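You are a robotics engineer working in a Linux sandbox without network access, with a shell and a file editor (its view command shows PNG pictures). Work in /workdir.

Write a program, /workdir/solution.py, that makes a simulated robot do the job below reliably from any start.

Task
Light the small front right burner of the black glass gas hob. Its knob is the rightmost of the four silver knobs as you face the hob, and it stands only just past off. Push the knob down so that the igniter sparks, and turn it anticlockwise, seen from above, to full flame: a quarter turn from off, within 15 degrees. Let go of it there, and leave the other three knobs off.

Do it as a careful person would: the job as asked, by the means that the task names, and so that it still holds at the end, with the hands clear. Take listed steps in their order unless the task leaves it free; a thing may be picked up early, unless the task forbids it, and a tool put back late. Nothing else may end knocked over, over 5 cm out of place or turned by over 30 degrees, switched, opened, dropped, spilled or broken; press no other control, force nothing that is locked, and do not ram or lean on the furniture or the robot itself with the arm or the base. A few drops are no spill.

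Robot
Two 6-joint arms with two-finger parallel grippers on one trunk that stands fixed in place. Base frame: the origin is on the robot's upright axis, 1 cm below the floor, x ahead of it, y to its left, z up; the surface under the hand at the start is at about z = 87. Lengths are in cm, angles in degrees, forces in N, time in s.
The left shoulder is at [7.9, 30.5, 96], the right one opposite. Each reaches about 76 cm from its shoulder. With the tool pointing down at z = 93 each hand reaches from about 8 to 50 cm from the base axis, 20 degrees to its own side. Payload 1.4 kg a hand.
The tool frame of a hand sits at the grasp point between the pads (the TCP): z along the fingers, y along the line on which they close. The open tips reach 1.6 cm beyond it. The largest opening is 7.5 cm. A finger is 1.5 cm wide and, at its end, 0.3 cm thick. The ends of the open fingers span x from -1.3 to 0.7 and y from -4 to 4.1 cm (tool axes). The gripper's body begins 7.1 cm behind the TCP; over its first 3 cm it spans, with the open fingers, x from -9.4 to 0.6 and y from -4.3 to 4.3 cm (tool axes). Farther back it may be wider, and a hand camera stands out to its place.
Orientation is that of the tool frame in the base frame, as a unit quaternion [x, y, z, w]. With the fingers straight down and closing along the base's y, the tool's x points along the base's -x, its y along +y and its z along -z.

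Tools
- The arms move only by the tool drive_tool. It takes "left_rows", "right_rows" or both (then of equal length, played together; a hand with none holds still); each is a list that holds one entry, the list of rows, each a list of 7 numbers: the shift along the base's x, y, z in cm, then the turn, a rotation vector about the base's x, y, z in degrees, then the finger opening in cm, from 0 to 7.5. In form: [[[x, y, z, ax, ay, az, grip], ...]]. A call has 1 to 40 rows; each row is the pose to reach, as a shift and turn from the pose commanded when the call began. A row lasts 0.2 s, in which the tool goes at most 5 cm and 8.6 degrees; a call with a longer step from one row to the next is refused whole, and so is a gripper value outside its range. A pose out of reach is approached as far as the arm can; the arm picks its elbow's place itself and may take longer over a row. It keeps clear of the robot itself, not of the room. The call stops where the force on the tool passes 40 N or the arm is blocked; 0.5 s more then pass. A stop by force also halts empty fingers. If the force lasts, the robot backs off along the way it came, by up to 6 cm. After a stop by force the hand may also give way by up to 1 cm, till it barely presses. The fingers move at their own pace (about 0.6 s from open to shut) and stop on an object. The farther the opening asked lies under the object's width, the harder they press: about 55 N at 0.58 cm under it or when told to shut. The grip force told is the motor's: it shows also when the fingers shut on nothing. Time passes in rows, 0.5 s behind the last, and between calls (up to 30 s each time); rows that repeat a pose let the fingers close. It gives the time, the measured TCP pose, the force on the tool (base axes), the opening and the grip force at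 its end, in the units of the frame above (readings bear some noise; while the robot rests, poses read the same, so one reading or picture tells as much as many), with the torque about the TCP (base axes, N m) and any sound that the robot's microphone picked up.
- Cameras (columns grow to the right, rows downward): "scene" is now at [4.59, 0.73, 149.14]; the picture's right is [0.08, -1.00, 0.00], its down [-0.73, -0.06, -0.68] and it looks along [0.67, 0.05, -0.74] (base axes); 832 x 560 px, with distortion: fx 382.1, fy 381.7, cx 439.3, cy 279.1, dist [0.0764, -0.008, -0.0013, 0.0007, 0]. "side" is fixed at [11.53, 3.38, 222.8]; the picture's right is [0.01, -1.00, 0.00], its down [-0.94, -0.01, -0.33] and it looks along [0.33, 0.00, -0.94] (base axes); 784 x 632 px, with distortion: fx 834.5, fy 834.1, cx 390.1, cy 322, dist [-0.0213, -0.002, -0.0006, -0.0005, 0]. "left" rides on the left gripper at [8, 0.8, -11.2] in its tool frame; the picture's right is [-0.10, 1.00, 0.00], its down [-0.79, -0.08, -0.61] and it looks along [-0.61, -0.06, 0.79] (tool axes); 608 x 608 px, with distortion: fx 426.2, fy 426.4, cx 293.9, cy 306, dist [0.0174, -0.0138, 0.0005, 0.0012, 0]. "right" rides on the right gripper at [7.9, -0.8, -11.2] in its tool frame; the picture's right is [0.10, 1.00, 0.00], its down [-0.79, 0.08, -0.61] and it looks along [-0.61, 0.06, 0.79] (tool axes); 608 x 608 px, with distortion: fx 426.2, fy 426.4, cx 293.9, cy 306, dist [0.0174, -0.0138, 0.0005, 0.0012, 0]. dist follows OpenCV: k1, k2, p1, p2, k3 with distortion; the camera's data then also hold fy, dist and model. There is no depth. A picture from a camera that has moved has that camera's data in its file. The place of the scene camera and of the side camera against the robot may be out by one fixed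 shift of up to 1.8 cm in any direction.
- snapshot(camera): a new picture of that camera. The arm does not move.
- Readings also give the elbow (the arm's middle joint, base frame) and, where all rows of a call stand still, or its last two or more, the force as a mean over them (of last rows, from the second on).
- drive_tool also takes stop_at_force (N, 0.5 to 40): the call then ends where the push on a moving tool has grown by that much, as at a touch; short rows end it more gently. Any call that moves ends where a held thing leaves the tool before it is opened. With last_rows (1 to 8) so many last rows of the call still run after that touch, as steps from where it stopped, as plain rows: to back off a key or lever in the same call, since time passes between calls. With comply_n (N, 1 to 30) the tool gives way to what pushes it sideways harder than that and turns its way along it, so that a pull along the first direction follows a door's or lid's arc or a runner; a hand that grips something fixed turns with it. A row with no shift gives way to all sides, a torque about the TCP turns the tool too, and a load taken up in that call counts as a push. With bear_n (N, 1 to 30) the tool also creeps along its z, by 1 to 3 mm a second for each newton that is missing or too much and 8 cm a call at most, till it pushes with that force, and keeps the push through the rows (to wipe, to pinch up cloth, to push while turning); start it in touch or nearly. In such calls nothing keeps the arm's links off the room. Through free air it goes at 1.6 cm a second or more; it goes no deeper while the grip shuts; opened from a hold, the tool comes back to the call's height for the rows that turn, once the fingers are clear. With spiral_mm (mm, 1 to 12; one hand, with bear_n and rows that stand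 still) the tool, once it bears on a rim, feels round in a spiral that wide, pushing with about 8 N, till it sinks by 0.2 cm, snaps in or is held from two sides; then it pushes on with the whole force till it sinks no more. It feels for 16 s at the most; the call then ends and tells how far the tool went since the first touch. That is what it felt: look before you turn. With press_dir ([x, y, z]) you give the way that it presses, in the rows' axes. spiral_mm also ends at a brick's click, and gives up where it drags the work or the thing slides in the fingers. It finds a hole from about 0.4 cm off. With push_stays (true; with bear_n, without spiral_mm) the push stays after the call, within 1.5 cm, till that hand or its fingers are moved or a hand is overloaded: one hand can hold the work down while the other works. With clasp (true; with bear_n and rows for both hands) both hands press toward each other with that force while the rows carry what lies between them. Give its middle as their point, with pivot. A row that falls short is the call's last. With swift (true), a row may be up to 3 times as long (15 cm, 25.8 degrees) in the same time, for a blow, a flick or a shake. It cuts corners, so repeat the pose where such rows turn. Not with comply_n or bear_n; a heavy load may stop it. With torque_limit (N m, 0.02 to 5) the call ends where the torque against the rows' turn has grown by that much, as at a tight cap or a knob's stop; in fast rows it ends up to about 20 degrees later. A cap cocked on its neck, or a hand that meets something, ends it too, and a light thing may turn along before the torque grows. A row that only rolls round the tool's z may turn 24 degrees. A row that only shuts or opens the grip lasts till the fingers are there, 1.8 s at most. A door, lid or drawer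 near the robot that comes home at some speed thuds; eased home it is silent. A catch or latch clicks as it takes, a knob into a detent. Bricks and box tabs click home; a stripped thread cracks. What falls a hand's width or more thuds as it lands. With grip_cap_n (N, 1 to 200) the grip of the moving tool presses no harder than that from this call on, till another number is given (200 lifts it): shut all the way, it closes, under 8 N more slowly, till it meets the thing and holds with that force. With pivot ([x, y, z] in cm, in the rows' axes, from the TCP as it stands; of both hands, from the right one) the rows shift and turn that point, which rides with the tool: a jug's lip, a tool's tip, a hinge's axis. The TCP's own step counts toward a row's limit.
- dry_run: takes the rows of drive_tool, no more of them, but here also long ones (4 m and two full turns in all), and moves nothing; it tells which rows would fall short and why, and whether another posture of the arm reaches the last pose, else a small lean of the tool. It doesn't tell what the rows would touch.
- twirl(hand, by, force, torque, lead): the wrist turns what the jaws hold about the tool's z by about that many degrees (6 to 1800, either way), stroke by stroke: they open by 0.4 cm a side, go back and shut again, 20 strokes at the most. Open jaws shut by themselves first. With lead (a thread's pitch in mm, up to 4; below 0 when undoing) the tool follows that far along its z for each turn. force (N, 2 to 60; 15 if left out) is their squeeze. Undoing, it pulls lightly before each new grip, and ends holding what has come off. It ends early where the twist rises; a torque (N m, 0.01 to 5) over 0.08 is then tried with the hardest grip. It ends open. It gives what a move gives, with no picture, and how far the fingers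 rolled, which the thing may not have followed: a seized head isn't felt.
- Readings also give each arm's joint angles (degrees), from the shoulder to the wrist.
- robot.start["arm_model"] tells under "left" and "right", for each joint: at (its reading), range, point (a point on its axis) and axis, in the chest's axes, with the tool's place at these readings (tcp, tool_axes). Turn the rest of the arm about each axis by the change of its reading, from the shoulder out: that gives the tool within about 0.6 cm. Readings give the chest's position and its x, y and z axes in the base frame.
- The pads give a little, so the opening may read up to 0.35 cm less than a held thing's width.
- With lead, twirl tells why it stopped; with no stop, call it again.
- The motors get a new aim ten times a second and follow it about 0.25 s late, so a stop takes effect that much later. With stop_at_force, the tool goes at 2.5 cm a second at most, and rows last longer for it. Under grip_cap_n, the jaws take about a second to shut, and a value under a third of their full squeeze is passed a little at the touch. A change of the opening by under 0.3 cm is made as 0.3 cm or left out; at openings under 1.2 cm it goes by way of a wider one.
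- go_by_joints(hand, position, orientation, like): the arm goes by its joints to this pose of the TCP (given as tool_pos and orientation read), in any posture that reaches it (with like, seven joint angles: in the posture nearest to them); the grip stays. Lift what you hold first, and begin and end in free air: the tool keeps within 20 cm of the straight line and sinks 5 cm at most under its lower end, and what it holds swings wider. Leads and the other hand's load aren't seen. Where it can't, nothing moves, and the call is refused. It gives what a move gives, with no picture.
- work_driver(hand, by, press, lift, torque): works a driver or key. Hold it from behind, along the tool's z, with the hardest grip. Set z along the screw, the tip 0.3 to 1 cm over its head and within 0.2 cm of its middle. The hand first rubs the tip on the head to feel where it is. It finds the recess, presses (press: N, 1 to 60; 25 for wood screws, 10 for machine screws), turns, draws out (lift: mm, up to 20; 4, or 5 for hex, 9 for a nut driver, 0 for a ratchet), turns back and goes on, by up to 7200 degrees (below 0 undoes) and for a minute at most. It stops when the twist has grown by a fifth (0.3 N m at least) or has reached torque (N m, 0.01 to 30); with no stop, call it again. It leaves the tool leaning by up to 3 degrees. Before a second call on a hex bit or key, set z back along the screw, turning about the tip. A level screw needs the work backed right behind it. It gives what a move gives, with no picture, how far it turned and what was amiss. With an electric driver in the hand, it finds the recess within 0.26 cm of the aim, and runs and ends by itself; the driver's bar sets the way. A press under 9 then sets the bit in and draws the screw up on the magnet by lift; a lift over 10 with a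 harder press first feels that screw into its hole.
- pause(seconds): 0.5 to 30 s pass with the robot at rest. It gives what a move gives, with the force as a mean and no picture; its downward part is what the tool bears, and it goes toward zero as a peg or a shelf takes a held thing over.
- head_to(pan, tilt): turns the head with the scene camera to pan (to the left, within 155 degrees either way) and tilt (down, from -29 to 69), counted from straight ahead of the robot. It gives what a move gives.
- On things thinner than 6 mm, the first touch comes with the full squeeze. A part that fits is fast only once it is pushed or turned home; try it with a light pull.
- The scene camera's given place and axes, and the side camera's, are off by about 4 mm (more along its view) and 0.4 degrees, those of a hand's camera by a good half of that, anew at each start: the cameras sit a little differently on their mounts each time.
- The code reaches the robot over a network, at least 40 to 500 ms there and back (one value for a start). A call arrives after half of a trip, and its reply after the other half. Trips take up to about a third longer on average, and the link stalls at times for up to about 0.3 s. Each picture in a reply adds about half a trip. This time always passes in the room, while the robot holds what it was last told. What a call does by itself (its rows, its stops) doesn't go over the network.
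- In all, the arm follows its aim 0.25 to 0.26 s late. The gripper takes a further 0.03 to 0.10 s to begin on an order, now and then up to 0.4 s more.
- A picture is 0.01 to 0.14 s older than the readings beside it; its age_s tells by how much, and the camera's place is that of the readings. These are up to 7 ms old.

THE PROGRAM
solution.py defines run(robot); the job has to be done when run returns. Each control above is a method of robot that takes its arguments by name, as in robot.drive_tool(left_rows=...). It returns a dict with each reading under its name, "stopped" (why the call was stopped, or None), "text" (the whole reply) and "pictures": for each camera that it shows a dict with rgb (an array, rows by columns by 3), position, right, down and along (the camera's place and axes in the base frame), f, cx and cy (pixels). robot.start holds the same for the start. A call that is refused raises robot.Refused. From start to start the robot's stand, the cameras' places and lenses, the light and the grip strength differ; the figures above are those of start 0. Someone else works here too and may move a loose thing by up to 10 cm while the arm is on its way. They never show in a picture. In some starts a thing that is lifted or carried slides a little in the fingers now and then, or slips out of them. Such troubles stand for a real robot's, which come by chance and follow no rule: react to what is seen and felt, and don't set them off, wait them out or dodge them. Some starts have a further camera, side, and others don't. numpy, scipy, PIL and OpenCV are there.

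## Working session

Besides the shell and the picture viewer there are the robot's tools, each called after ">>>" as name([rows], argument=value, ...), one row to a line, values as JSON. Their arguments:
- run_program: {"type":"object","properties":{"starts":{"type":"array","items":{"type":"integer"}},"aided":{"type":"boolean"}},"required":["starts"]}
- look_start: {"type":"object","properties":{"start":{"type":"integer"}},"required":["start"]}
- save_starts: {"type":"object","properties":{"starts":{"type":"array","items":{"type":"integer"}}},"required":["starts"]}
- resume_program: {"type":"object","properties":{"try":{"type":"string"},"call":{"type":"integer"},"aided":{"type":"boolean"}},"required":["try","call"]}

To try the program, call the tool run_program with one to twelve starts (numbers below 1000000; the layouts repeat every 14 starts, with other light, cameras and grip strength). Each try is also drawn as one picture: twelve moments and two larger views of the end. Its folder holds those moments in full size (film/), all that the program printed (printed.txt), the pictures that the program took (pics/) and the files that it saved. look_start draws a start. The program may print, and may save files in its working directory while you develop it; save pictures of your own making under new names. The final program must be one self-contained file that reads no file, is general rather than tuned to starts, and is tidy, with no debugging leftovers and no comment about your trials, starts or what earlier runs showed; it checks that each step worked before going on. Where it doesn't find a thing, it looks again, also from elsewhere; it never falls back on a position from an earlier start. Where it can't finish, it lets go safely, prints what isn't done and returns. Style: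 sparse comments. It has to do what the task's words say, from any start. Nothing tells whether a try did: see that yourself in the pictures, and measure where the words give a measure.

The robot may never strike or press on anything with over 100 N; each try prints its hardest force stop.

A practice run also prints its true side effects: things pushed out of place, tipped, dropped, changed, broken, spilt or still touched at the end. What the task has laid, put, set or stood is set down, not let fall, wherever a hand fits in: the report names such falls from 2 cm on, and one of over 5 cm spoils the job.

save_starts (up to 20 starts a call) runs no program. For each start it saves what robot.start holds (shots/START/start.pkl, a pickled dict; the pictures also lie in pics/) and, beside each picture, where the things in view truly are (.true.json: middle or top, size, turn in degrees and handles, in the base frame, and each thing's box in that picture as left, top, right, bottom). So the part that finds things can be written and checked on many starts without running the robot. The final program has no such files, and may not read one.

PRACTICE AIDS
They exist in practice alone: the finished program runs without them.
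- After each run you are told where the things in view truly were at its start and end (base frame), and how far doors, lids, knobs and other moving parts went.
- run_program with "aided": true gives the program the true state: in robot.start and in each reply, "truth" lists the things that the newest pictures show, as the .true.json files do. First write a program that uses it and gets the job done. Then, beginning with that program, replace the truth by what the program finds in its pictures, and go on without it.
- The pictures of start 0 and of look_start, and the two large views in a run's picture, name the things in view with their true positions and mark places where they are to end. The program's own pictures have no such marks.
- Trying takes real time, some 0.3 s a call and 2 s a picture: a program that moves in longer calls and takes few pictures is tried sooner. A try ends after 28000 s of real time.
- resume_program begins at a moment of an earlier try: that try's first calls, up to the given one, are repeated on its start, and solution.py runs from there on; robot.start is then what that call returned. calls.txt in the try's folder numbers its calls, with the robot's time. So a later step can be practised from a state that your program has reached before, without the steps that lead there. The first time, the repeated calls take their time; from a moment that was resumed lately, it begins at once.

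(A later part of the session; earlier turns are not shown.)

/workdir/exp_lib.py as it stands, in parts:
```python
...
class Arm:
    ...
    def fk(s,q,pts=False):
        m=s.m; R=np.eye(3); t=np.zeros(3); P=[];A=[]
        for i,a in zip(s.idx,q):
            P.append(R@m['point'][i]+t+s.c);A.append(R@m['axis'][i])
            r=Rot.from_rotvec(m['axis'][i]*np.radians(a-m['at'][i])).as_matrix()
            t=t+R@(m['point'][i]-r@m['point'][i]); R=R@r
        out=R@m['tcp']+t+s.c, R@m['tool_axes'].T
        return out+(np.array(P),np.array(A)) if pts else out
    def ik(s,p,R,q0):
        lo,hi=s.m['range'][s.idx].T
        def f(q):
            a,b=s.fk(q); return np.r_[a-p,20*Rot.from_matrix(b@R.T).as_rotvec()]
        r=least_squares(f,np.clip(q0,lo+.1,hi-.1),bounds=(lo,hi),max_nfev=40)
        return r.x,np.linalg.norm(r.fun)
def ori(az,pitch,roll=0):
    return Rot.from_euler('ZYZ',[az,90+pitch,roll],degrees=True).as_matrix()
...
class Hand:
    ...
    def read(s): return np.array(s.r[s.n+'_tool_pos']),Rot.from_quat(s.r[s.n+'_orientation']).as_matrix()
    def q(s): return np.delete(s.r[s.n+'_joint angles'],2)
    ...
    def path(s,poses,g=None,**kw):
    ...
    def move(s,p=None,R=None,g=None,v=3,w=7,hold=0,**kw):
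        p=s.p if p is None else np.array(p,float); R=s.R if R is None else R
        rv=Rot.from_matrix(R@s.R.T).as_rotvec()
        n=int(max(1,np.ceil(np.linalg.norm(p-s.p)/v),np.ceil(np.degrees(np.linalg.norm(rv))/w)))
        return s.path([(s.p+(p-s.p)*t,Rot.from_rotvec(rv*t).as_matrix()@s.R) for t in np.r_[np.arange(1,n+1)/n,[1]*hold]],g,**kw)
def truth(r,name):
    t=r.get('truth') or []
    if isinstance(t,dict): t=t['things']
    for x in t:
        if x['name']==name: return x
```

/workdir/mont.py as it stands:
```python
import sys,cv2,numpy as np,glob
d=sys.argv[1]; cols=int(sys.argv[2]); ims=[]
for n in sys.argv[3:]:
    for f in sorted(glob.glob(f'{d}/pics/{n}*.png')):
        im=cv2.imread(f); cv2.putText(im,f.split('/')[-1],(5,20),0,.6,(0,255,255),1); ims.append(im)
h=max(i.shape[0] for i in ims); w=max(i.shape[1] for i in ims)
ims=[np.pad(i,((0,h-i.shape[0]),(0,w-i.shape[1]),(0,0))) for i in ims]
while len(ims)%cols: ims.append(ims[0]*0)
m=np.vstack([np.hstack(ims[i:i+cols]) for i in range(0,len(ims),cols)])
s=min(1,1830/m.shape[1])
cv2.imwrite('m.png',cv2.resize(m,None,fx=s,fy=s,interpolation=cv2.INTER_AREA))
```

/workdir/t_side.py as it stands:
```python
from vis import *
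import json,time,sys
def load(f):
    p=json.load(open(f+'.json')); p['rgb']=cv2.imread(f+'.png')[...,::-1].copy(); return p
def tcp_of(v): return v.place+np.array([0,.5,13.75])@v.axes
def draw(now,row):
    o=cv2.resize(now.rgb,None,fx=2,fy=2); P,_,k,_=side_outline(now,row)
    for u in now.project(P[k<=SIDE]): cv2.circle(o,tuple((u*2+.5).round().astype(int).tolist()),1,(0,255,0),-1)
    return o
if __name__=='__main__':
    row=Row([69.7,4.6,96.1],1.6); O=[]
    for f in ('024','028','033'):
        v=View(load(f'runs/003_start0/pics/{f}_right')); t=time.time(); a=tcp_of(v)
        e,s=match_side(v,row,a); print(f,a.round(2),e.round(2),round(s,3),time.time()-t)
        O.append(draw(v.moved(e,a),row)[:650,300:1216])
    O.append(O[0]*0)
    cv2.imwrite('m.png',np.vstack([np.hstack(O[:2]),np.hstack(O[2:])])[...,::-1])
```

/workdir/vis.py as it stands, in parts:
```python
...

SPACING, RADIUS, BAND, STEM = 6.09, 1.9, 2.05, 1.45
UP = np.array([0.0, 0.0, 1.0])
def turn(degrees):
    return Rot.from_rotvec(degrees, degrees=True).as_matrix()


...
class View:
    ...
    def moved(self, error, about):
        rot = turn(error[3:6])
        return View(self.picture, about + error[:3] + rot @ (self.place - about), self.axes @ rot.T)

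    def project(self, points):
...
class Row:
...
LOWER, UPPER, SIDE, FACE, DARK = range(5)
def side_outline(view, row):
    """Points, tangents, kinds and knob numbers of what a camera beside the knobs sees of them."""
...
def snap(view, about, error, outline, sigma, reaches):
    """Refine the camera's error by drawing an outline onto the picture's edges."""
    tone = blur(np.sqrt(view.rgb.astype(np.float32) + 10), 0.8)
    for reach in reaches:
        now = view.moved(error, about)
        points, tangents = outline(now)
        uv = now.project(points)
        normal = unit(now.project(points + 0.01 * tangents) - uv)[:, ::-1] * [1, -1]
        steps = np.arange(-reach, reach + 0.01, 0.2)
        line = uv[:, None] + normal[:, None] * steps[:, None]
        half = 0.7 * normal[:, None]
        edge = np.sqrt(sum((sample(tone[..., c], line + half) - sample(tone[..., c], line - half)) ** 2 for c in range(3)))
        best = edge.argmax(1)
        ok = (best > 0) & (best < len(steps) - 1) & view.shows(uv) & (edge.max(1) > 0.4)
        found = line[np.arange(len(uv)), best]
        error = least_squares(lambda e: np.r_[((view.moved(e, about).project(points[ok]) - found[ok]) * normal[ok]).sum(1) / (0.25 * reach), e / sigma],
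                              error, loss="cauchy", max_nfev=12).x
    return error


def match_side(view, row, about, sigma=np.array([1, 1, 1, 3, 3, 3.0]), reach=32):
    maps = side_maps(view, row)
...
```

```bash
cd /workdir; python3 - <<'E'
s=open('vis.py').read()
old=s[s.index("        found = line[np.arange"):s.index("    return error\n\n\ndef match_side")]
new='''        slope = np.stack([((view.moved(error + d, about).project(points) - uv) * normal).sum(1) / 0.01 for d in 0.01 * np.eye(6)], 1)[ok]
        miss, step, noise = steps[best][ok], np.zeros(6), 0.25 * reach
        for scale in (4, 2, 1, 1, 1):
            weight = 1 / ((noise * scale) ** 2 + (miss - slope @ step) ** 2)
            step = np.linalg.solve(slope.T * weight @ slope + np.diag(sigma ** -2.0), slope.T * weight @ miss - error / sigma ** 2)
        error = error + step
        snap.res=(miss - slope @ step)
'''
open('vis.py','w').write(s.replace(old,new))
E
cat > t_dim.py <<'E'
import vis
from t_side import *
row=Row([69.7,4.6,96.1],1.6)
def outline(now):
    points, tangents, kinds, _ = side_outline(now, row)
    return points[kinds <= SIDE], tangents[kinds <= SIDE]
for f in ('024','028','033'):
    v=View(load(f'runs/003_start0/pics/{f}_right')); a=tcp_of(v)
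    vis.RADIUS,vis.BAND=1.87,2.0
    e0,s=match_side(v,row,a)
    for R in (1.82,1.85,1.88,1.91):
      for H in (1.94,1.98,2.02):
        vis.RADIUS,vis.BAND=R,H
        e=snap(v,a,e0,outline,np.array([1,1,1,3,3,3.]),(4,3,3,2,2))
        print(f,R,H,e.round(2),np.median(np.abs(snap.res)).round(3),(np.abs(snap.res)<.5).sum())
E
python3 t_dim.py
```

```text
024 1.82 1.94 [-0.11  1.13  0.5   2.41 -1.22 -0.34] 0.477 79
024 1.82 1.98 [-0.82  0.78  0.49  2.35 -1.45 -1.17] 0.584 72
024 1.82 2.02 [-0.87  0.77  0.54  2.29 -0.99 -1.36] 0.394 102
024 1.85 1.94 [-0.46  0.97  0.48  2.39 -1.57 -0.82] 0.536 74
024 1.85 1.98 [-1.02  0.78  0.47  2.33 -1.6  -1.55] 0.679 67
024 1.85 2.02 [-1.11  0.75  0.54  2.28 -1.04 -1.85] 0.427 84
024 1.88 1.94 [ 0.16  1.25  0.51  2.41 -1.05 -0.33] 0.371 93
024 1.88 1.98 [-1.11  0.85  0.51  2.32 -1.38 -2.02] 0.631 65
024 1.88 2.02 [-1.36  0.73  0.52  2.26 -1.24 -2.3 ] 0.604 73
024 1.91 1.94 [ 0.2   1.37  0.51  2.41 -1.05 -0.42] 0.425 86
024 1.91 1.98 [-1.01  0.99  0.49  2.32 -1.41 -2.25] 0.623 60
024 1.91 2.02 [-1.21  0.98  0.57  2.27 -0.76 -2.77] 0.485 87
028 1.82 1.94 [-0.24  0.64  0.54  2.43 -0.76  1.83] 0.38 72
028 1.82 1.98 [-0.43  0.6   0.52  2.3  -0.58  0.98] 0.247 88
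028 1.82 2.02 [-0.67  0.54  0.52  2.22 -0.37 -0.06] 0.203 109
028 1.85 1.94 [-0.27  0.6   0.54  2.44 -0.79  1.96] 0.374 70
028 1.85 1.98 [-0.46  0.55  0.52  2.3  -0.63  1.14] 0.363 89
028 1.85 2.02 [-0.73  0.5   0.52  2.22 -0.32 -0.07] 0.229 98
028 1.88 1.94 [-0.29  0.55  0.54  2.45 -0.67  2.09] 0.316 78
028 1.88 1.98 [-0.49  0.51  0.53  2.29 -0.39  1.15] 0.386 85
028 1.88 2.02 [-0.69  0.46  0.52  2.24 -0.43  0.41] 0.204 108
028 1.91 1.94 [-0.32  0.5   0.54  2.47 -0.85  2.29] 0.257 75
028 1.91 1.98 [-0.53  0.47  0.53  2.3  -0.31  1.19] 0.399 80
028 1.91 2.02 [-0.74  0.41  0.52  2.23 -0.33  0.4 ] 0.204 111
033 1.82 1.94 [-0.18  0.67  0.62  1.92  0.33  1.02] 0.224 110
033 1.82 1.98 [-0.6   0.62  0.48  2.12 -0.13 -0.01] 0.206 114
033 1.82 2.02 [-0.84  0.59  0.36  2.26 -0.6  -0.57] 0.306 103
033 1.85 1.94 [-0.3   0.6   0.59  1.95  0.22  0.93] 0.223 118
033 1.85 1.98 [-0.61  0.55  0.46  2.09 -0.33  0.28] 0.203 117
033 1.85 2.02 [-0.85  0.53  0.33  2.25 -0.89 -0.34] 0.343 98
033 1.88 1.94 [-0.47  0.54  0.56  2.01  0.13  0.66] 0.219 117
033 1.88 1.98 [-0.66  0.49  0.45  2.1  -0.38  0.33] 0.201 121
033 1.88 2.02 [-0.88  0.45  0.33  2.24 -0.88 -0.15] 0.35 102
033 1.91 1.94 [-0.53  0.49  0.55  2.01  0.11  0.65] 0.222 116
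033 1.91 1.98 [-0.8   0.45  0.42  2.16 -0.42  0.05] 0.181 128
033 1.91 2.02 [-0.97  0.4   0.31  2.27 -0.89 -0.27] 0.222 116
```

```bash
cd /workdir; sed -i 's/6.09, 1.9, 2.05, 1.45/6.09, 1.9, 2.0, 1.45/' vis.py; cat >> exp_lib.py <<'E'
def joints(h,tag=''):
    p,R=h.read(); q,_=h.arm.ik(p,R,h.q()); qc,e=h.arm.ik(h.p,h.R,q)
    t,_,P,A=h.arm.fk(q,True); F=np.array(h.r[h.n+'_ft_force']); T=np.array(h.r[h.n+'_torque'])
    tau=np.cross(A,(t-P)/100)@F+A@T
    extra=[l for l in h.r['text'].split('\n') if not l.startswith(('left_','right_','chest','head','clock','right joints allow','left joints allow'))]
    print('    ',tag,'p-cmd',(p-h.p).round(2),'q-qc',(h.q()-qc).round(2),'tau',tau.round(2),'ikerr %.2f'%e,extra)
def pause(h,t=1):
    h.r=h.robot.pause(seconds=t); joints(h,'pause')
def knobs(r):
    return [(x['name'][:14]+x['name'][-3:],x['now']) for x in r['truth'] if 'knob' in x['name'] and (x['now']!=0 or 'small' in x['name'])]
def true_row(r):
    a=np.array(truth(r,'small burner knob')['centre']); v=np.array(truth(r,'wok burner knob')['centre'])-a
    return Row(a+[0,0,1.2],np.degrees(np.arctan2(-v[0],v[1])))
E
cat > e2.py <<'E'
def run(robot):
    row=true_row(robot.start); K=row.top
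    L,R=Hand(robot,'left'),Hand(robot,'right')
    R.move(R.p+[0,0,10]); joints(R); pause(R)
    L.move(L.p+[0,0,10])
    L.move(K+[-22,20,12],ori(-26,40,0))
    L.move(K+[-16,20,12],ori(-26,35,95))
    L.move(K+[-8,17,8],ori(-42,35,95))
    print(knobs(robot.snapshot(camera='left')))
    R.move(K+[-18,-9,10],ori(20,17,0)); joints(R); pause(R)
    Q=ori(20,17,0); d=np.array([np.cos(np.radians(20)),np.sin(np.radians(20)),0]); n=np.cross(UP,d)
    p0=K-2*d+3*UP
    for dp in (0*d,UP,0*d,-UP*.5,0*d,n*.5,n,0*d,d*.5,d,2*d,d,0*d):
        R.move(p0+dp,Q,g=5.6,v=2); joints(R); pause(R)
    pause(R,5)
    R.move(K+2*UP,Q,v=1); pause(R)
    v=View(robot.snapshot(camera='right')['pictures']['right']); e,s=match_side(v,row,R.read()[0]); print('err',e.round(2),s)
    goal=K-0.2*d-0.7*UP-e[:3]
    for dz in (2.7,2.7,1.5,0,0,0):
        R.move(R.p+0.8*(goal+dz*UP-R.read()[0]),v=.7,hold=2); joints(R); print('miss',(R.read()[0]-goal).round(2))
    v=View(robot.snapshot(camera='right')['pictures']['right']); e,s=match_side(v,row,R.read()[0]); print('err',e.round(2),s)
    print(knobs(robot.snapshot(camera='left')))
    R.move(g=0,hold=3); joints(R)
    print(knobs(robot.snapshot(camera='left')))
    robot.snapshot(camera='right')
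    for i in range(6):
        R.move(R.p-.6*UP,v=.3,hold=2); joints(R); print(knobs(R.r))
    print(knobs(robot.snapshot(camera='left')))
    v=View(robot.snapshot(camera='right')['pictures']['right']); e,s=match_side(v,row,R.read()[0]); print('err',e.round(2),s)
    robot.snapshot(camera='scene')
E
cat vis.py exp_lib.py e2.py > solution.py
```

```text
(no output)
```

>>> run_program(starts=[0], aided=true)

```text
start 0: the program ran to its end; ended at 79 s after 59 calls; force stops 0; side effects: knob fr is still touched; picture: runs/004_start0/film.png
truly, at the start (base frame, cm): small burner knob middle [69.7, 4.6, 94.9], turned to 12.0 degrees (shut 0.0, open 180.0); measuring jug middle [42.0, -55.9, 94.2], turned -88.0 degrees; left middle cupboard door middle [34.4, 34.2, 49.7], turned to 0.0 degrees (shut 0.0, open 108.0); left right cupboard door middle [36.3, -35.1, 49.7], turned to 0.0 degrees (shut 0.0, open 108.0); battery drawer middle [69.2, 40.3, 88.6], slid to 0.0 (shut 0.0, open 8.2); wok burner knob top middle [69.2, 22.9, 93.6], slid to -0.0 (shut 0.0, open 0.3); wok burner knob middle [69.2, 22.9, 94.9], turned to 0.0 degrees (shut 0.0, open 180.0)
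truly, at the end (base frame, cm): small burner knob middle [69.7, 4.6, 94.7], turned to 13.0 degrees (shut 0.0, open 180.0); small burner knob top middle [69.7, 4.6, 93.4], slid to 0.19 (shut 0.0, open 0.3); back right burner knob middle [69.6, 10.7, 94.9], turned to 0.0 degrees (shut 0.0, open 180.0); back right burner knob top middle [69.6, 10.7, 93.6], slid to -0.0 (shut 0.0, open 0.3); back left burner knob middle [69.4, 16.8, 94.9], turned to 0.0 degrees (shut 0.0, open 180.0); wok burner knob middle [69.2, 22.9, 94.9], turned to 0.0 degrees (shut 0.0, open 180.0); back left burner knob top middle [69.4, 16.8, 93.6], slid to -0.0 (shut 0.0, open 0.3); wok burner knob top middle [69.2, 22.9, 93.6], slid to -0.0 (shut 0.0, open 0.3); pan support middle [82.1, 11.7, 95.4], turned -90.0 degrees; small burner crown middle [82.1, 11.7, 94.6], turned -88.0 degrees; small burner cap middle [82.1, 11.7, 95.4], turned -88.0 degrees; wok burner cap middle [77.8, 39.3, 96.4], turned -88.0 degrees; battery drawer middle [69.2, 40.3, 88.6], slid to 0.0 (shut 0.0, open 8.2); ring-shaped outer burner cap middle [77.8, 39.3, 95.9], turned -88.0 degrees; wok burner crown middle [77.8, 39.3, 95.4], turned -88.0 degrees; large pan support middle [77.8, 39.3, 95.6], turned -89.0 degrees
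truly, parts that move: small burner knob turns from 0 (shut) to 180 (open) degrees: 12 at the start, 12 to 13 on the way, 13 at the end; left middle cupboard door turns from 0 (shut) to 108 (open) degrees: 0 at the start, 0 to 0 on the way, 0 at the end; left right cupboard door turns from 0 (shut) to 108 (open) degrees: 0 at the start, 0 to 0 on the way, 0 at the end; battery drawer slides from 0 (shut) to 82 (open) mm: 0 at the start, 0 to 0 on the way, 0 at the end; wok burner knob top slides from 0 (shut) to 3 (open) mm: -0 at the start, -0 to -0 on the way, -0 at the end; wok burner knob turns from 0 (shut) to 180 (open) degrees: 0 at the start, 0 to 0 on the way, 0 at the end; back left burner knob turns from 0 (shut) to 180 (open) degrees: 0 at the start, 0 to 0 on the way, 0 at the end; back left burner knob top slides from 0 (shut) to 3 (open) mm: -0 at the start, -0 to -0 on the way, -0 at the end
ikerr 0.00 []
[('small burner knob', 12.4), ('small burner ktop', -0.0)]
 right t 70.8 cmd [70.18  3.86 93.5 ] [20. 17. -0.] read [69.99  4.15 94.72] [20.4 16.1  0.3] F [2.6, 1.4, 4.1] T [-0.05, 0.06, -0.04] g 3.76 54.3 q [30.  63.9 44.4 -1.9 99.3  2.9] None {}
      p-cmd [-0.19  0.29  1.22] q-qc [ 0.23 -1.04  0.07  0.14 -0.03  0.02] tau [-0.03 -2.85 -2.23 -1.13  0.02  0.  ] ikerr 0.00 []
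[('small burner knob', 12.6), ('small burner ktop', 0.01)]
 right t 72.2 cmd [70.18  3.86 92.9 ] [20. 17. -0.] read [70.01  4.16 94.7 ] [20.4 15.8  0. ] F [0.1, 1.5, 4.0] T [-0.06, 0.03, -0.02] g 3.72 54.8 q [30.  63.7 45.1 -2.8 99.3  2.8] None {}
      p-cmd [-0.17  0.3   1.8 ] q-qc [ 0.23 -1.51 -0.08  0.36 -0.03 -0.08] tau [ 0.91 -2.77 -1.93 -0.9  -0.17  0.02] ikerr 0.00 []
[('small burner knob', 12.8), ('small burner ktop', 0.01)]
 right t 73.6 cmd [70.18  3.86 92.3 ] [20. 17. -0.] read [70.    4.16 94.59] [20.5 15.4  0.1] F [-1.5, -0.2, 5.1] T [-0.11, 0.07, 0.01] g 3.72 54.8 q [30.  63.6 45.7 -3.5 99.3  2.7] None {}
      p-cmd [-0.18  0.3   2.29] q-qc [ 0.23 -1.92 -0.24  0.73 -0.03 -0.18] tau [ 0.39 -3.46 -2.09 -0.85 -0.02 -0.06] ikerr 0.00 []
[('small burner knob', 12.9), ('small burner ktop', 0.08)]
 right t 75.0 cmd [70.18  3.86 91.7 ] [20. 17. -0.] read [70.01  4.17 94.54] [20.4 15.5 -0. ] F [-4.9, -1.8, 5.4] T [0.0, 0.03, 0.06] g 3.72 54.6 q [30.  63.7 45.8 -3.7 99.3  2.6] None {}
      p-cmd [-0.17  0.31  2.84] q-qc [ 0.23 -2.16 -0.84  1.58 -0.03 -0.28] tau [ 0.58 -3.71 -1.82 -0.6  -0.05 -0.01] ikerr 0.00 []
[('small burner knob', 12.9), ('small burner ktop', 0.09)]
 right t 76.4 cmd [70.18  3.86 91.1 ] [20. 17. -0.] read [70.02  4.19 94.4 ] [20.3 15.  -0. ] F [-6.6, -1.0, 6.9] T [-0.04, 0.02, 0.06] g 3.72 54.2 q [30.1 63.5 46.8 -5.1 99.4  2.5] None {'heard': 'click'}
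      p-cmd [-0.16  0.33  3.3 ] q-qc [ 0.33 -2.75 -0.47  1.19  0.07 -0.38] tau [ 1.68 -4.73 -2.37 -0.82 -0.25  0.01] ikerr 0.00 ['heard: click']
[('small burner knob', 13.0), ('small burner ktop', 0.19)]
 right t 77.8 cmd [70.18  3.86 90.5 ] [20. 17. -0.] read [70.04  4.2  94.37] [20.4 15.  -0.1] F [-10.0, -4.0, 7.3] T [-0.04, 0.04, 0.02] g 3.72 53.9 q [30.1 63.5 46.8 -5.2 99.4  2.5] None {}
      p-cmd [-0.14  0.34  3.87] q-qc [ 0.33 -3.16 -1.03  2.06  0.07 -0.38] tau [ 0.88 -4.92 -1.94 -0.42  0.04 -0.04] ikerr 0.00 []
[('small burner knob', 13.0), ('small burner ktop', 0.19)]
[('small burner knob', 13.0), ('small burner ktop', 0.19)]
err [-1.52  0.01  0.42  2.62 -3.93 -3.06] 0.2666499622226178
```

```bash
cd /workdir; cut -c1-200 runs/004_start0/printed.txt | sed -e 's/ T \[[^]]*\]//' -e 's/ikerr 0.00 \[\]//' | head -82; python3 mont.py runs/004_start0 3 '00[1-9]' '0[1-9]?_[lr]'
```

```text
 right t 1.4 cmd [ 30.55 -30.24  98.45] [-90.   89.7 -90. ] read [ 30.23 -30.23  97.91] [-159.4   89.  -159.4] F [-0.3, -0.4, -2.2] g 7.52 0.2 q [ -0.3   3.9 101.   76.   90.3  -0.
      p-cmd [-0.32  0.01 -0.54] q-qc [ 0.02  0.2   1.24 -0.53 -0.04  0.02] tau [-0.1   0.44  0.48 -0.07  0.06 -0.02] 
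     pause p-cmd [-0.32 -0.01 -0.55] q-qc [ 0.02  0.2   1.24 -0.53 -0.04  0.02] tau [-0.17  0.38  0.24 -0.21  0.11 -0.03] 
 left t 4.4 cmd [29.24 37.78 98.47] [63.4 89.5 63.4] read [28.97 37.76 98.1 ] [143.1  89.4 143.1] F [-3.4, -2.8, -3.5] g 7.52 0.0 q [-15.6   3.  101.4  76.   90.4 -15.5] None {}
 left t 6.8 cmd [ 47.7  24.6 108.1] [-26.  40.   0.] read [ 47.42  24.6  108.1 ] [-25.8  40.7  -0.5] F [-5.3, -0.2, -3.3] g 7.52 0.0 q [  2.    1.2  91.2  40.7  72.2 -15.5] None 
 left t 10.2 cmd [ 53.7  24.6 108.1] [-26.  35.  95.] read [ 53.72  24.45 108.  ] [-26.2  35.3  94.5] F [1.3, 0.1, 2.1] g 7.52 0.0 q [   5.8    1.   104.1   22.    73.5 -106.7] No
 left t 11.6 cmd [ 61.7  21.6 104.1] [-42.  35.  95.] read [ 60.91  21.68 104.78] [-39.6  34.6  95.3] F [-9.5, -0.9, -3.2] g 7.52 0.0 q [   3.9   19.3   89.6   21.5   61.2 -117.
[('small burner knob', 12.0), ('small burner ktop', -0.0)]
 right t 14.7 cmd [ 51.7  -4.4 106.1] [20. 17. -0.] read [ 51.52  -4.71 106.74] [20.3 17.   0.4] F [-3.2, -2.6, -0.3] g 7.52 0.0 q [ 32.4   8.1 105.   -5.8 101.6   4. ] None {}
      p-cmd [-0.18 -0.31  0.64] q-qc [-0.39 -0.97 -0.39  1.26 -0.61  0.21] tau [-0.28 -0.16  0.9   0.66  0.1  -0.08] 
     pause p-cmd [-0.17 -0.32  0.6 ] q-qc [-0.39 -0.87 -0.39  1.16 -0.51  0.21] tau [-0.46 -0.64 -0.44 -0.14  0.14 -0.05] 
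 right t 18.9 cmd [67.82  3.92 99.1 ] [20. 17. -0.] read [67.4   3.97 99.81] [20.  16.6  0.2] F [-13.7, -7.9, -2.2] g 5.6 0.0 q [ 31.3  54.2  50.7   2.1 100.8   3.5] None {}
      p-cmd [-0.42  0.05  0.71] q-qc [ 0.29 -1.47  1.44 -0.26  0.28  0.25] tau [-0.19  0.78  2.76  2.12  0.34 -0.09] 
     pause p-cmd [-0.4   0.05  0.73] q-qc [ 0.19 -1.37  1.34 -0.26  0.28  0.25] tau [ 0.    0.34  1.35  1.06  0.18 -0.01] 
 right t 21.3 cmd [ 67.82   3.92 100.1 ] [20. 17. -0.] read [ 67.49   3.99 100.72] [20.  16.4  0.3] F [-8.2, -5.5, -1.0] g 5.6 0.0 q [ 31.3  54.5  48.3   4.  100.8   3.5] None {
      p-cmd [-0.33  0.07  0.62] q-qc [ 0.29 -1.17  1.31 -0.63  0.28  0.25] tau [-0.67  0.16  1.47  1.24  0.4  -0.07] 
     pause p-cmd [-0.33  0.07  0.64] q-qc [ 0.19 -1.27  1.31 -0.63  0.28  0.25] tau [ 0.15 -0.17  0.99  0.92  0.14 -0.02] 
 right t 23.7 cmd [67.82  3.92 99.1 ] [20. 17. -0.] read [ 67.57   3.97 100.49] [20.  16.1  0.3] F [1.1, 0.7, 1.9] g 5.6 0.1 q [ 31.2  54.4  49.2   2.8 100.7   3.5] None {}
      p-cmd [-0.25  0.05  1.39] q-qc [ 0.19 -1.27 -0.06  0.44  0.18  0.25] tau [ 0.03 -1.14 -0.93 -0.45 -0.01  0.05] 
     pause p-cmd [-0.25  0.05  1.39] q-qc [ 0.19 -1.27 -0.06  0.44  0.18  0.25] tau [ 0.23 -1.88 -1.21 -0.5  -0.01  0.07] 
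 right t 26.1 cmd [67.82  3.92 98.6 ] [20. 17. -0.] read [67.65  4.05 99.79] [20.  16.4  0.3] F [2.9, 1.0, 2.3] g 5.6 0.2 q [ 31.2  55.   49.5   2.3 100.7   3.5] None {}
      p-cmd [-0.17  0.13  1.19] q-qc [ 0.19 -0.73 -0.79  1.02  0.18  0.25] tau [-0.38 -1.37 -1.33 -0.74  0.04  0.01] 
     pause p-cmd [-0.16  0.11  1.19] q-qc [ 0.19 -0.73 -0.79  1.02  0.18  0.25] tau [ 0.78 -0.71 -0.49 -0.22 -0.14  0.12] 
 right t 28.5 cmd [67.82  3.92 99.1 ] [20. 17. -0.] read [67.67  3.93 99.71] [20.  16.6  0.2] F [-7.7, -4.2, -1.1] g 5.6 0.1 q [ 31.1  55.1  49.3   2.6 100.7   3.4] None {}
      p-cmd [-0.15  0.01  0.61] q-qc [ 0.09 -0.57  0.04  0.24  0.18  0.15] tau [ 0.    0.36  1.46  1.15  0.18 -0.03] 
     pause p-cmd [-0.15  0.01  0.62] q-qc [ 0.09 -0.57  0.04  0.24  0.18  0.15] tau [-0.08  0.63  1.48  1.1   0.18 -0.  ] 
 right t 30.9 cmd [67.65  4.39 99.1 ] [20. 17. -0.] read [67.63  4.26 99.64] [20.2 16.6  0.2] F [-4.7, -4.4, -0.7] g 5.6 0.0 q [ 31.4  55.5  48.8   2.6 100.8   3.5] None {}
      p-cmd [-0.02 -0.13  0.54] q-qc [-0.12 -0.55  0.25 -0.12 -0.2   0.1 ] tau [-1.08  0.19  0.98  0.79  0.35 -0.08] 
     pause p-cmd [-0.03 -0.12  0.54] q-qc [-0.12 -0.55  0.25 -0.12 -0.2   0.1 ] tau [-0.53  0.03  1.02  0.88  0.27 -0.08] 
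 right t 33.3 cmd [67.48  4.86 99.1 ] [20. 17. -0.] read [67.57  4.59 99.63] [20.2 16.5  0.2] F [-13.3, -9.7, -1.1] g 5.6 0.1 q [ 31.7  55.9  48.1   2.9 101.    3.5] None {}
      p-cmd [ 0.09 -0.27  0.53] q-qc [-0.31 -0.54  0.29 -0.2  -0.47 -0.06] tau [-1.31  0.08  2.28  1.97  0.6  -0.2 ] 
     pause p-cmd [ 0.11 -0.25  0.54] q-qc [-0.31 -0.54  0.19 -0.2  -0.47 -0.06] tau [-0.15  0.35  0.93  0.7   0.08  0.03] 
 right t 35.8 cmd [67.82  3.92 99.1 ] [20. 17. -0.] read [67.63  4.26 99.21] [20.3 17.1  0.1] F [5.6, 2.8, 1.4] g 5.6 0.1 q [ 31.3  55.8  48.9   2.7 100.6   3.4] None {}
      p-cmd [-0.19  0.34  0.11] q-qc [ 0.29  0.13 -0.36  0.34  0.08  0.15] tau [-0.21 -0.69 -1.31 -0.93 -0.06  0.04] 
     pause p-cmd [-0.19  0.33  0.08] q-qc [ 0.29  0.13 -0.46  0.34  0.08  0.15] tau [ 0.21 -0.94 -1.14 -0.72 -0.11  0.08] 
 right t 38.2 cmd [68.29  4.09 99.1 ] [20. 17. -0.] read [68.04  4.2  99.65] [20.  16.6  0.2] F [-14.6, -8.3, -2.7] g 5.6 0.0 q [ 31.1  56.7  46.6   3.6 100.6   3.4] None {}
      p-cmd [-0.25  0.11  0.55] q-qc [ 0.18 -0.89  0.94 -0.43  0.17  0.18] tau [-0.18  1.1   2.94  2.31  0.36 -0.05] 
     pause p-cmd [-0.23  0.13  0.62] q-qc [ 0.18 -0.89  0.64 -0.33  0.17  0.18] tau [ 0.18  0.33  1.3   1.07  0.13 -0.02] 
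 right t 40.6 cmd [68.76  4.26 99.1 ] [20. 17. -0.] read [68.45  4.37 99.53] [20.  16.6  0.2] F [-9.6, -4.6, -0.8] g 5.6 0.2 q [ 31.1  58.6  43.3   5.  100.6   3.4] None {}
      p-cmd [-0.31  0.11  0.43] q-qc [ 0.28 -1.13  1.68 -0.94  0.26  0.21] tau [ 0.4   0.15  1.43  1.32  0.13 -0.02] 
     pause p-cmd [-0.31  0.11  0.45] q-qc [ 0.28 -1.23  1.68 -0.94  0.26  0.21] tau [0.08 0.38 1.26 1.07 0.16 0.  ] 
 right t 43.0 cmd [69.7  4.6 99.1] [20. 17. -0.] read [69.43  4.8  99.77] [19.9 16.4  0.1] F [-14.0, -7.6, -2.7] g 5.6 0.0 q [ 30.9  64.2  32.   10.5 100.5   3.3] None {}
      p-cmd [-0.27  0.2   0.67] q-qc [ 0.26 -1.07  1.09 -0.59  0.34  0.16] tau [ 0.    1.15  2.35  2.19  0.33 -0.02] 
     pause p-cmd [-0.27  0.19  0.7 ] q-qc [ 0.26 -1.07  1.09 -0.59  0.34  0.16] tau [0.41 0.31 1.14 1.19 0.11 0.01] 
 right t 45.4 cmd [68.76  4.26 99.1 ] [20. 17. -0.] read [68.59  4.45 97.52] [19.9 18.7 -0.2] F [14.1, 9.1, -0.4] g 5.6 0.0 q [ 31.1  61.   41.2   6.7 100.5   3.4] None {}
      p-cmd [-0.17  0.19 -1.58] q-qc [ 0.28  1.27 -0.42  0.76  0.16  0.21] tau [ 0.87  0.66 -1.58 -1.79 -0.57  0.16] 
     pause p-cmd [-0.11  0.13 -1.43] q-qc [ 0.18  1.17 -0.32  0.66  0.06  0.21] tau [ 0.06 -0.   -0.92 -0.9  -0.16  0.09] 
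 right t 47.8 cmd [67.82  3.92 99.1 ] [20. 17. -0.] read [67.89  3.94 98.13] [20.  17.9 -0.1] F [10.0, 5.9, 1.0] g 5.6 0.1 q [ 31.   56.8  48.6   2.9 100.4   3.4] None {}
      p-cmd [ 0.07  0.02 -0.97] q-qc [-0.01  1.13 -0.66  0.54 -0.12  0.15] tau [ 0.28 -0.36 -1.83 -1.48 -0.31  0.1 ] 
     pause p-cmd [ 0.07  0.02 -1.01] q-qc [-0.01  1.13 -0.66  0.54 -0.12  0.15] tau [ 0.55 -1.02 -1.7  -1.22 -0.25  0.1 ] 
     pause p-cmd [ 0.07  0.02 -1.01] q-qc [-0.01  1.13 -0.66  0.54 -0.12  0.15] tau [-0.04 -0.44 -1.33 -1.05 -0.11  0.07] 
 right t 56.2 cmd [69.7  4.6 98.1] [20. 17. -0.] read [69.55  4.76 98.68] [20.  16.6  0.2] F [-11.4, -6.1, -1.4] g 5.6 0.1 q [ 30.9  64.2  34.3   8.4 100.4   3.3] None {}
     pause p-cmd [-0.15  0.16  0.6 ] q-qc [ 0.26 -0.37 -0.28  0.27  0.24  0.16] tau [-0.01  1.12  1.72  1.42  0.2   0.01] 
err [-0.54  0.52  0.37  2.36 -0.31 -0.36] 0.6414342742689119
 right t 59.9 cmd [70.1   4.   97.32] [20. 17. -0.] read [69.96  4.13 97.76] [20.  16.8  0.1] F [3.9, 2.8, 1.3] g 5.6 0.0 q [30.1 64.2 36.2  6.6 99.7  3.1] None {}
      p-cmd [-0.14  0.13  0.44] q-qc [ 0.17 -0.32 -0.25  0.33  0.22  0.18] tau [ 0.39 -0.74 -0.98 -0.72 -0.12  0.08] 
miss [-0.09  0.12  2.73]
 right t 61.1 cmd [70.17  3.9  97.3 ] [20. 17. -0.] read [69.96  4.05 97.5 ] [19.9 17.   0.2] F [1.6, 2.5, 1.5] g 5.6 0.0 q [30.  64.3 36.5  6.5 99.6  3.1] None {}
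      p-cmd [-0.21  0.15  0.2 ] q-qc [ 0.19 -0.3   0.14  0.22  0.23  0.21] tau [ 1.   -0.97 -0.92 -0.57 -0.24  0.12] 
miss [-0.09  0.04  2.47]
 right t 62.5 cmd [70.25  3.87 96.52] [20. 17. -0.] read [70.02  3.99 96.88] [19.9 17.   0.2] F [1.8, 1.5, 0.7] g 5.6 0.1 q [29.9 64.3 38.   5.  99.5  3.1] None {}
      p-cmd [-0.23  0.12  0.36] q-qc [ 0.15 -0.41  0.1   0.39  0.19  0.23] tau [ 0.3  -0.43 -0.53 -0.37 -0.08  0.07] 
miss [-0.03 -0.02  1.85]
 right t 64.1 cmd [70.27  3.89 95.04] [20. 17. -0.] read [70.13  4.03 96.03] [20.  16.6  0.2] F [-2.5, -0.6, 1.2] g 5.6 0.1 q [29.9 64.2 40.4  2.2 99.5  3.1] None {}
      p-cmd [-0.14  0.14  0.99] q-qc [ 0.15 -0.72 -0.46  0.76  0.19  0.23] tau [ 0.41 -0.8  -0.23  0.06 -0.01  0.06] 
miss [0.08 0.02 1.  ]
 right t 65.5 cmd [70.21  3.87 94.23] [20. 17. -0.] read [70.09  4.03 95.2 ] [20.  16.6  0.2] F [-0.8, 0.4, 1.0] g 5.6 0.0 q [30.  64.3 42.1  0.4 99.5  3.1] None {}
      p-cmd [-0.12  0.16  0.97] q-qc [ 0.23 -0.53 -0.77  0.87  0.17  0.22] tau [ 0.5  -0.62 -0.33 -0.08 -0.1   0.1 ] 
miss [0.04 0.02 0.17]
 right t 66.7 cmd [70.18  3.86 94.1 ] [20. 17. -0.] read [70.04  4.   94.79] [20.  16.6  0.2] F [-2.4, -2.0, 0.6] g 5.6 0.1 q [30.  64.2 43.  -0.3 99.5  3.1] None {}
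      p-cmd [-0.14  0.14  0.69] q-qc [ 0.23 -0.52 -0.4   0.59  0.17  0.22] tau [-0.49 -0.33  0.17  0.27  0.19 -0.03] 
miss [-0.01 -0.01 -0.24]
err [-0.8   0.34  0.45  2.41 -0.77  0.07] 0.4313538216277796
[('small burner knob', 12.0), ('small burner ktop', -0.0)]
 right t 69.1 cmd [70.18  3.86 94.1 ] [20. 17. -0.] read [70.01  4.16 94.75] [20.4 16.5  0.2] F [-2.2, -0.5, 2.6] g 3.76 55.5 q [30.  64.2 43.4 -0.9 99.3  3. ] None {}
      p-cmd [-0.17  0.3   0.65] q-qc [ 0.23 -0.52  0.   -0.01 -0.03  0.12] tau [ 0.46 -1.94 -1.08 -0.46 -0.08  0.06] 
[('small burner knob', 12.4), ('small burner ktop', -0.0)]
 right t 70.8 cmd [70.18  3.86 93.5 ] [20. 17. -0.] read [69.99  4.15 94.72] [20.4 16.1  0.3] F [2.6, 1.4, 4.1] g 3.76 54.3 q [30.  63.9 44.4 -1.9 99.3  2.9] None {}
      p-cmd [-0.19  0.29  1.22] q-qc [ 0.23 -1.04  0.07  0.14 -0.03  0.02] tau [-0.03 -2.85 -2.23 -1.13  0.02  0.  ] 
[('small burner knob', 12.6), ('small burner ktop', 0.01)]
 right t 72.2 cmd [70.18  3.86 92.9 ] [20. 17. -0.] read [70.01  4.16 94.7 ] [20.4 15.8  0. ] F [0.1, 1.5, 4.0] g 3.72 54.8 q [30.  63.7 45.1 -2.8 99.3  2.8] None {}
      p-cmd [-0.17  0.3   1.8 ] q-qc [ 0.23 -1.51 -0.08  0.36 -0.03 -0.08] tau [ 0.91 -2.77 -1.93 -0.9  -0.17  0.02] 
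```

View /workdir/m.png

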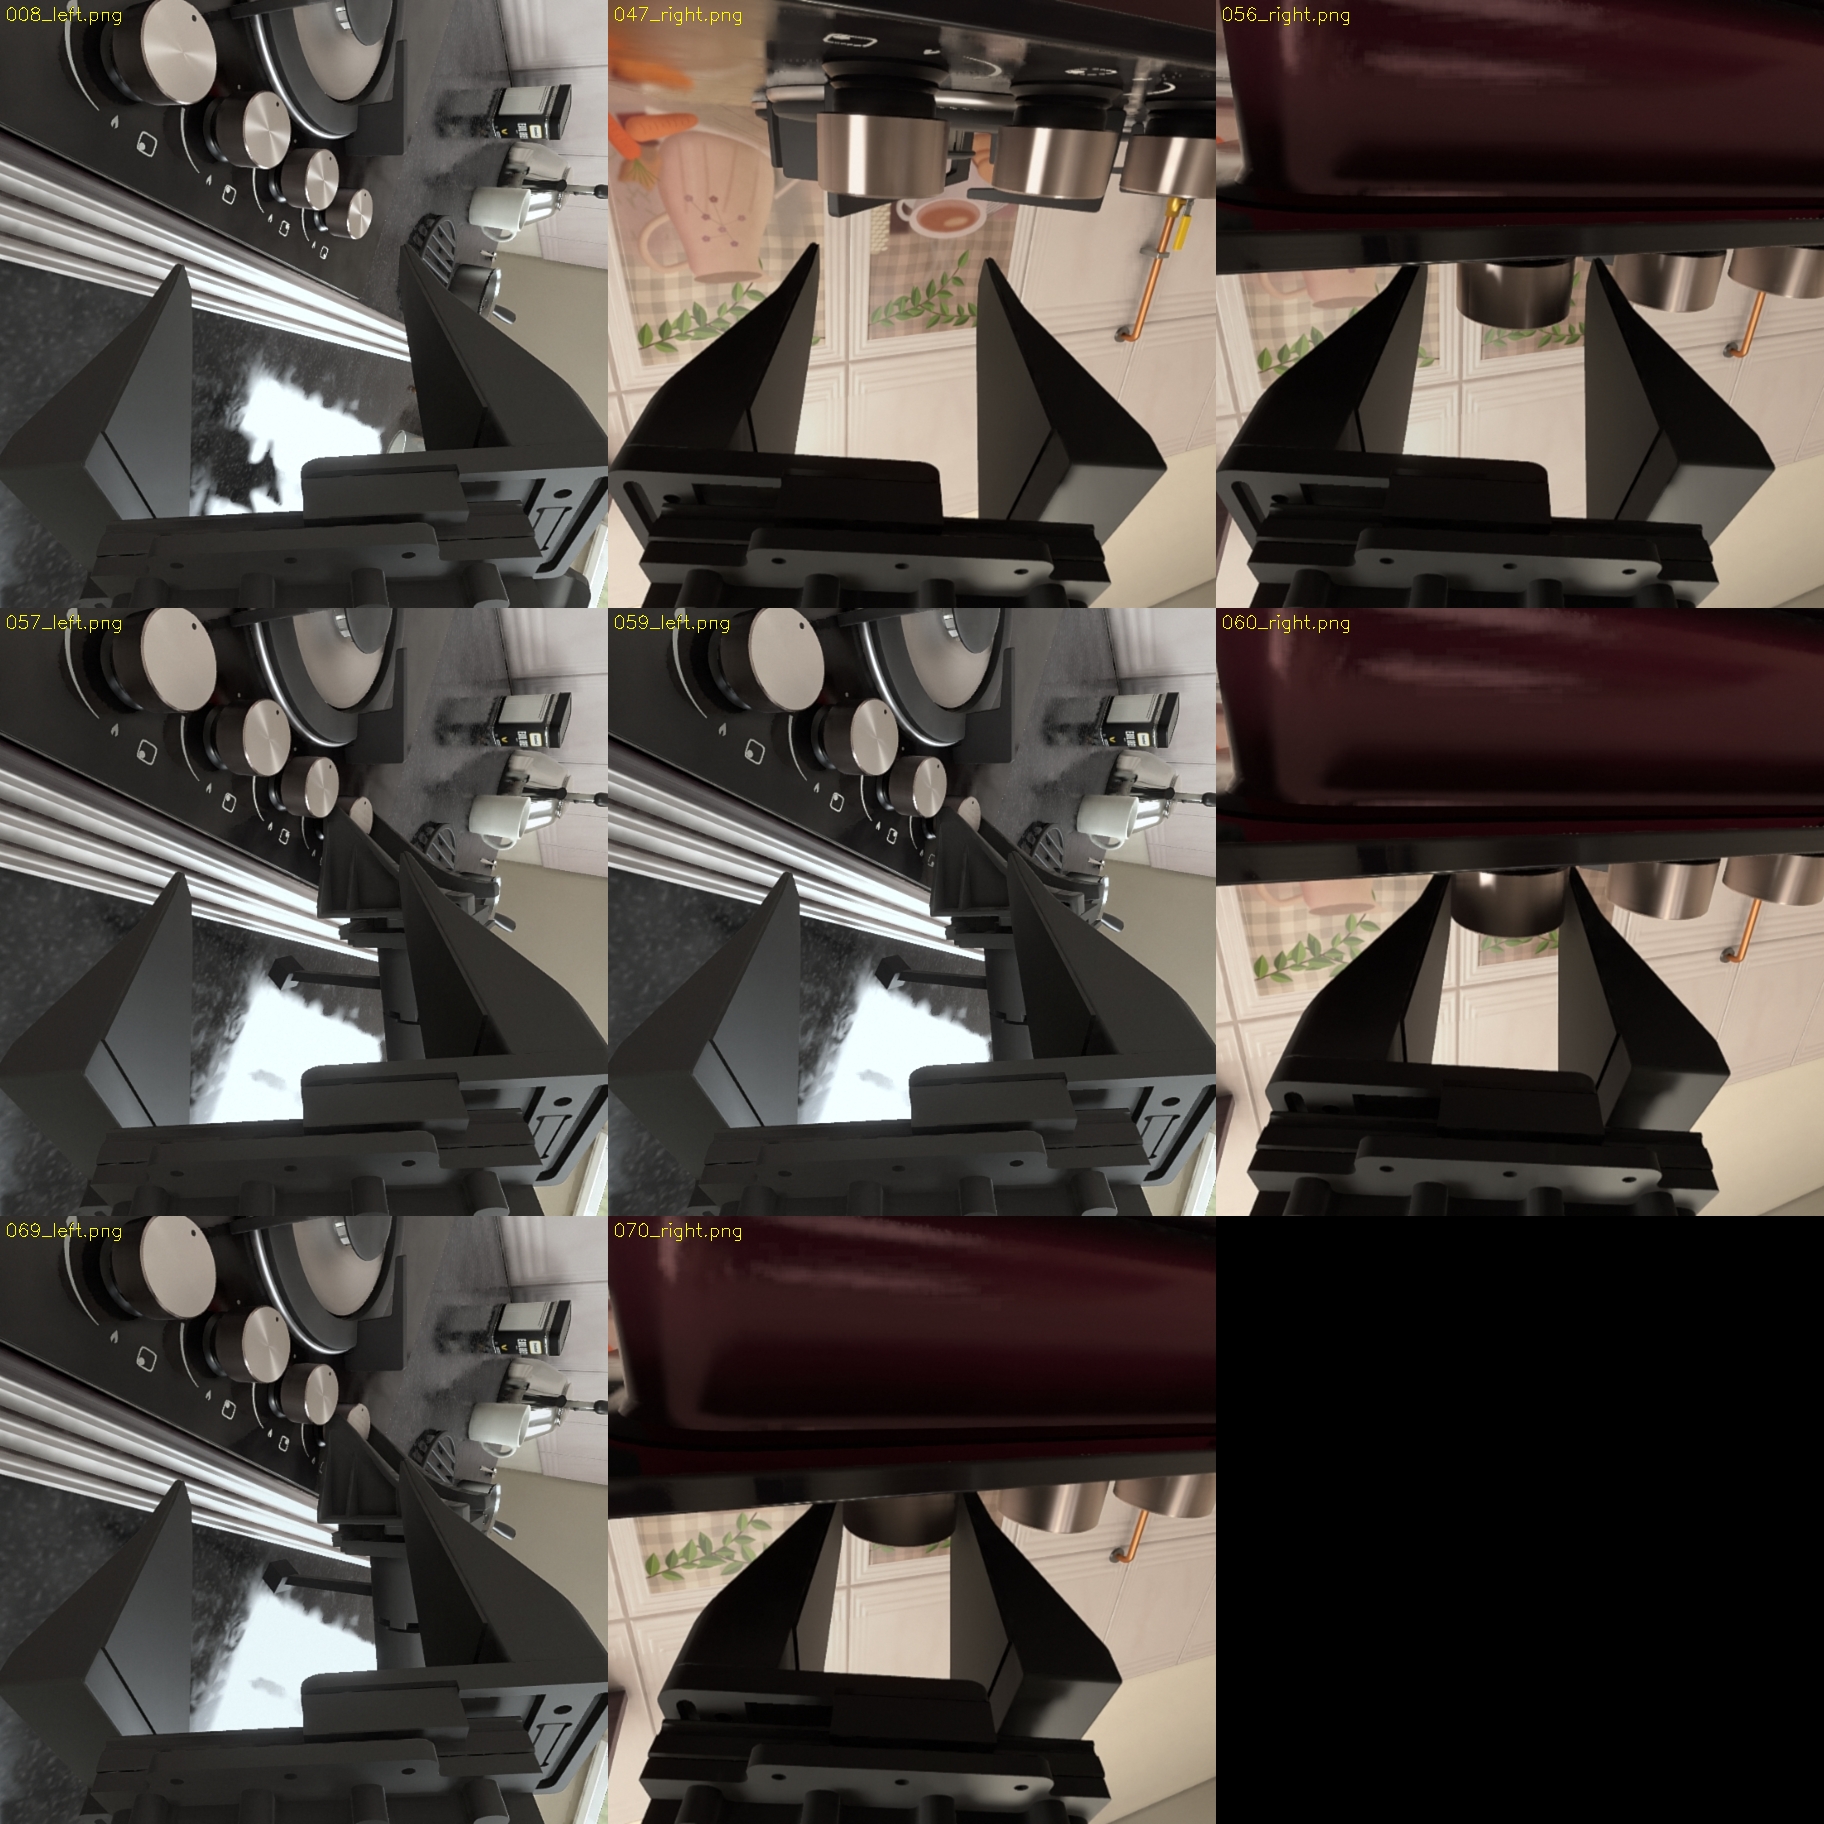

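```bash
cd /workdir; cat > e3.py <<'E'
KP=np.radians([80,80,80,10,10,10])
def loaded(h,p,R,F):
    q,_=h.arm.ik(p,R,h.q()); t,_,P,A=h.arm.fk(q,True)
    a,Ra=h.arm.fk(q); b,Rb=h.arm.fk(q+np.cross(A,(t-P)/100)@F/KP)
    return p+b-a,Rb@Ra.T@R
def hd(az): return np.array([np.cos(np.radians(az)),np.sin(np.radians(az)),0])
def run(robot):
    row=true_row(robot.start); K=row.top
    R=Hand(robot,'right'); P=19
    R.move(R.p+[0,0,10])
    R.move(K+[-18,-9,10],ori(20,P,0))
    for stroke in range(3):
        a0,a1=15,41
        R.move(K+2.3*UP-.5*hd(a0),ori(a0,P),g=5.6,v=2,hold=2)
        v=View(robot.snapshot(camera='right')['pictures']['right']); e,s=match_side(v,row,R.read()[0]); print('err',e.round(2),s)
        goal=K-0.5*hd(a0)-0.6*UP-e[:3]
        for dz in (2.2,1.2,0.5,0,0):
            R.move(R.p+0.8*(goal+dz*UP-R.read()[0]),v=.5,hold=2); print('miss',(R.read()[0]-goal).round(2))
        R.move(g=0,hold=3); joints(R)
        p0,R0=R.read(); piv=p0+.5*hd(a0); print(knobs(robot.snapshot(camera='right')))
        Fd=-UP+0.6*hd(28)
        for f in (2,4,6,8,10,12):
            R.move(*loaded(R,p0,R0,f*Fd),v=1,hold=1); joints(R,f); print(knobs(R.r))
        robot.snapshot(camera='right')
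        T=[turn(UP*a) for a in np.linspace(0,a1-a0,11)[1:]]
        R.path([loaded(R,piv+t@(p0-piv),t@R0,f*Fd) for t in T+[T[-1]]*3]); joints(R,'turned'); print(knobs(R.r))
        robot.snapshot(camera='right'); robot.snapshot(camera='scene')
        t=T[-1]
        R.move(piv+t@(p0-piv),t@R0,v=2,hold=2); joints(R,'unloaded'); print(knobs(R.r))
        R.move(g=5.6,hold=2); joints(R,'opened'); print(knobs(R.r))
        R.move(R.p+3*UP-hd(a1),v=1); print(knobs(R.r))
    R.move(K+[-14,-10,6],ori(25,P)); robot.snapshot(camera='scene'); robot.snapshot(camera='side')
    R.move(K+[-8,-4,3],ori(25,5))
    for i in range(8):
        R.move(R.p-.7*UP,v=.35,hold=2); joints(R,'lower')
        if R.r['right_ft_force'][2]>4.5: break
    v=View(robot.snapshot(camera='right')['pictures']['right']); e,s=match_side(v,row,R.read()[0]); print('err',e.round(2),s)
    R.move(R.p+8*UP)
E
cat vis.py exp_lib.py e3.py > solution.py
```

```text
(no output)
```

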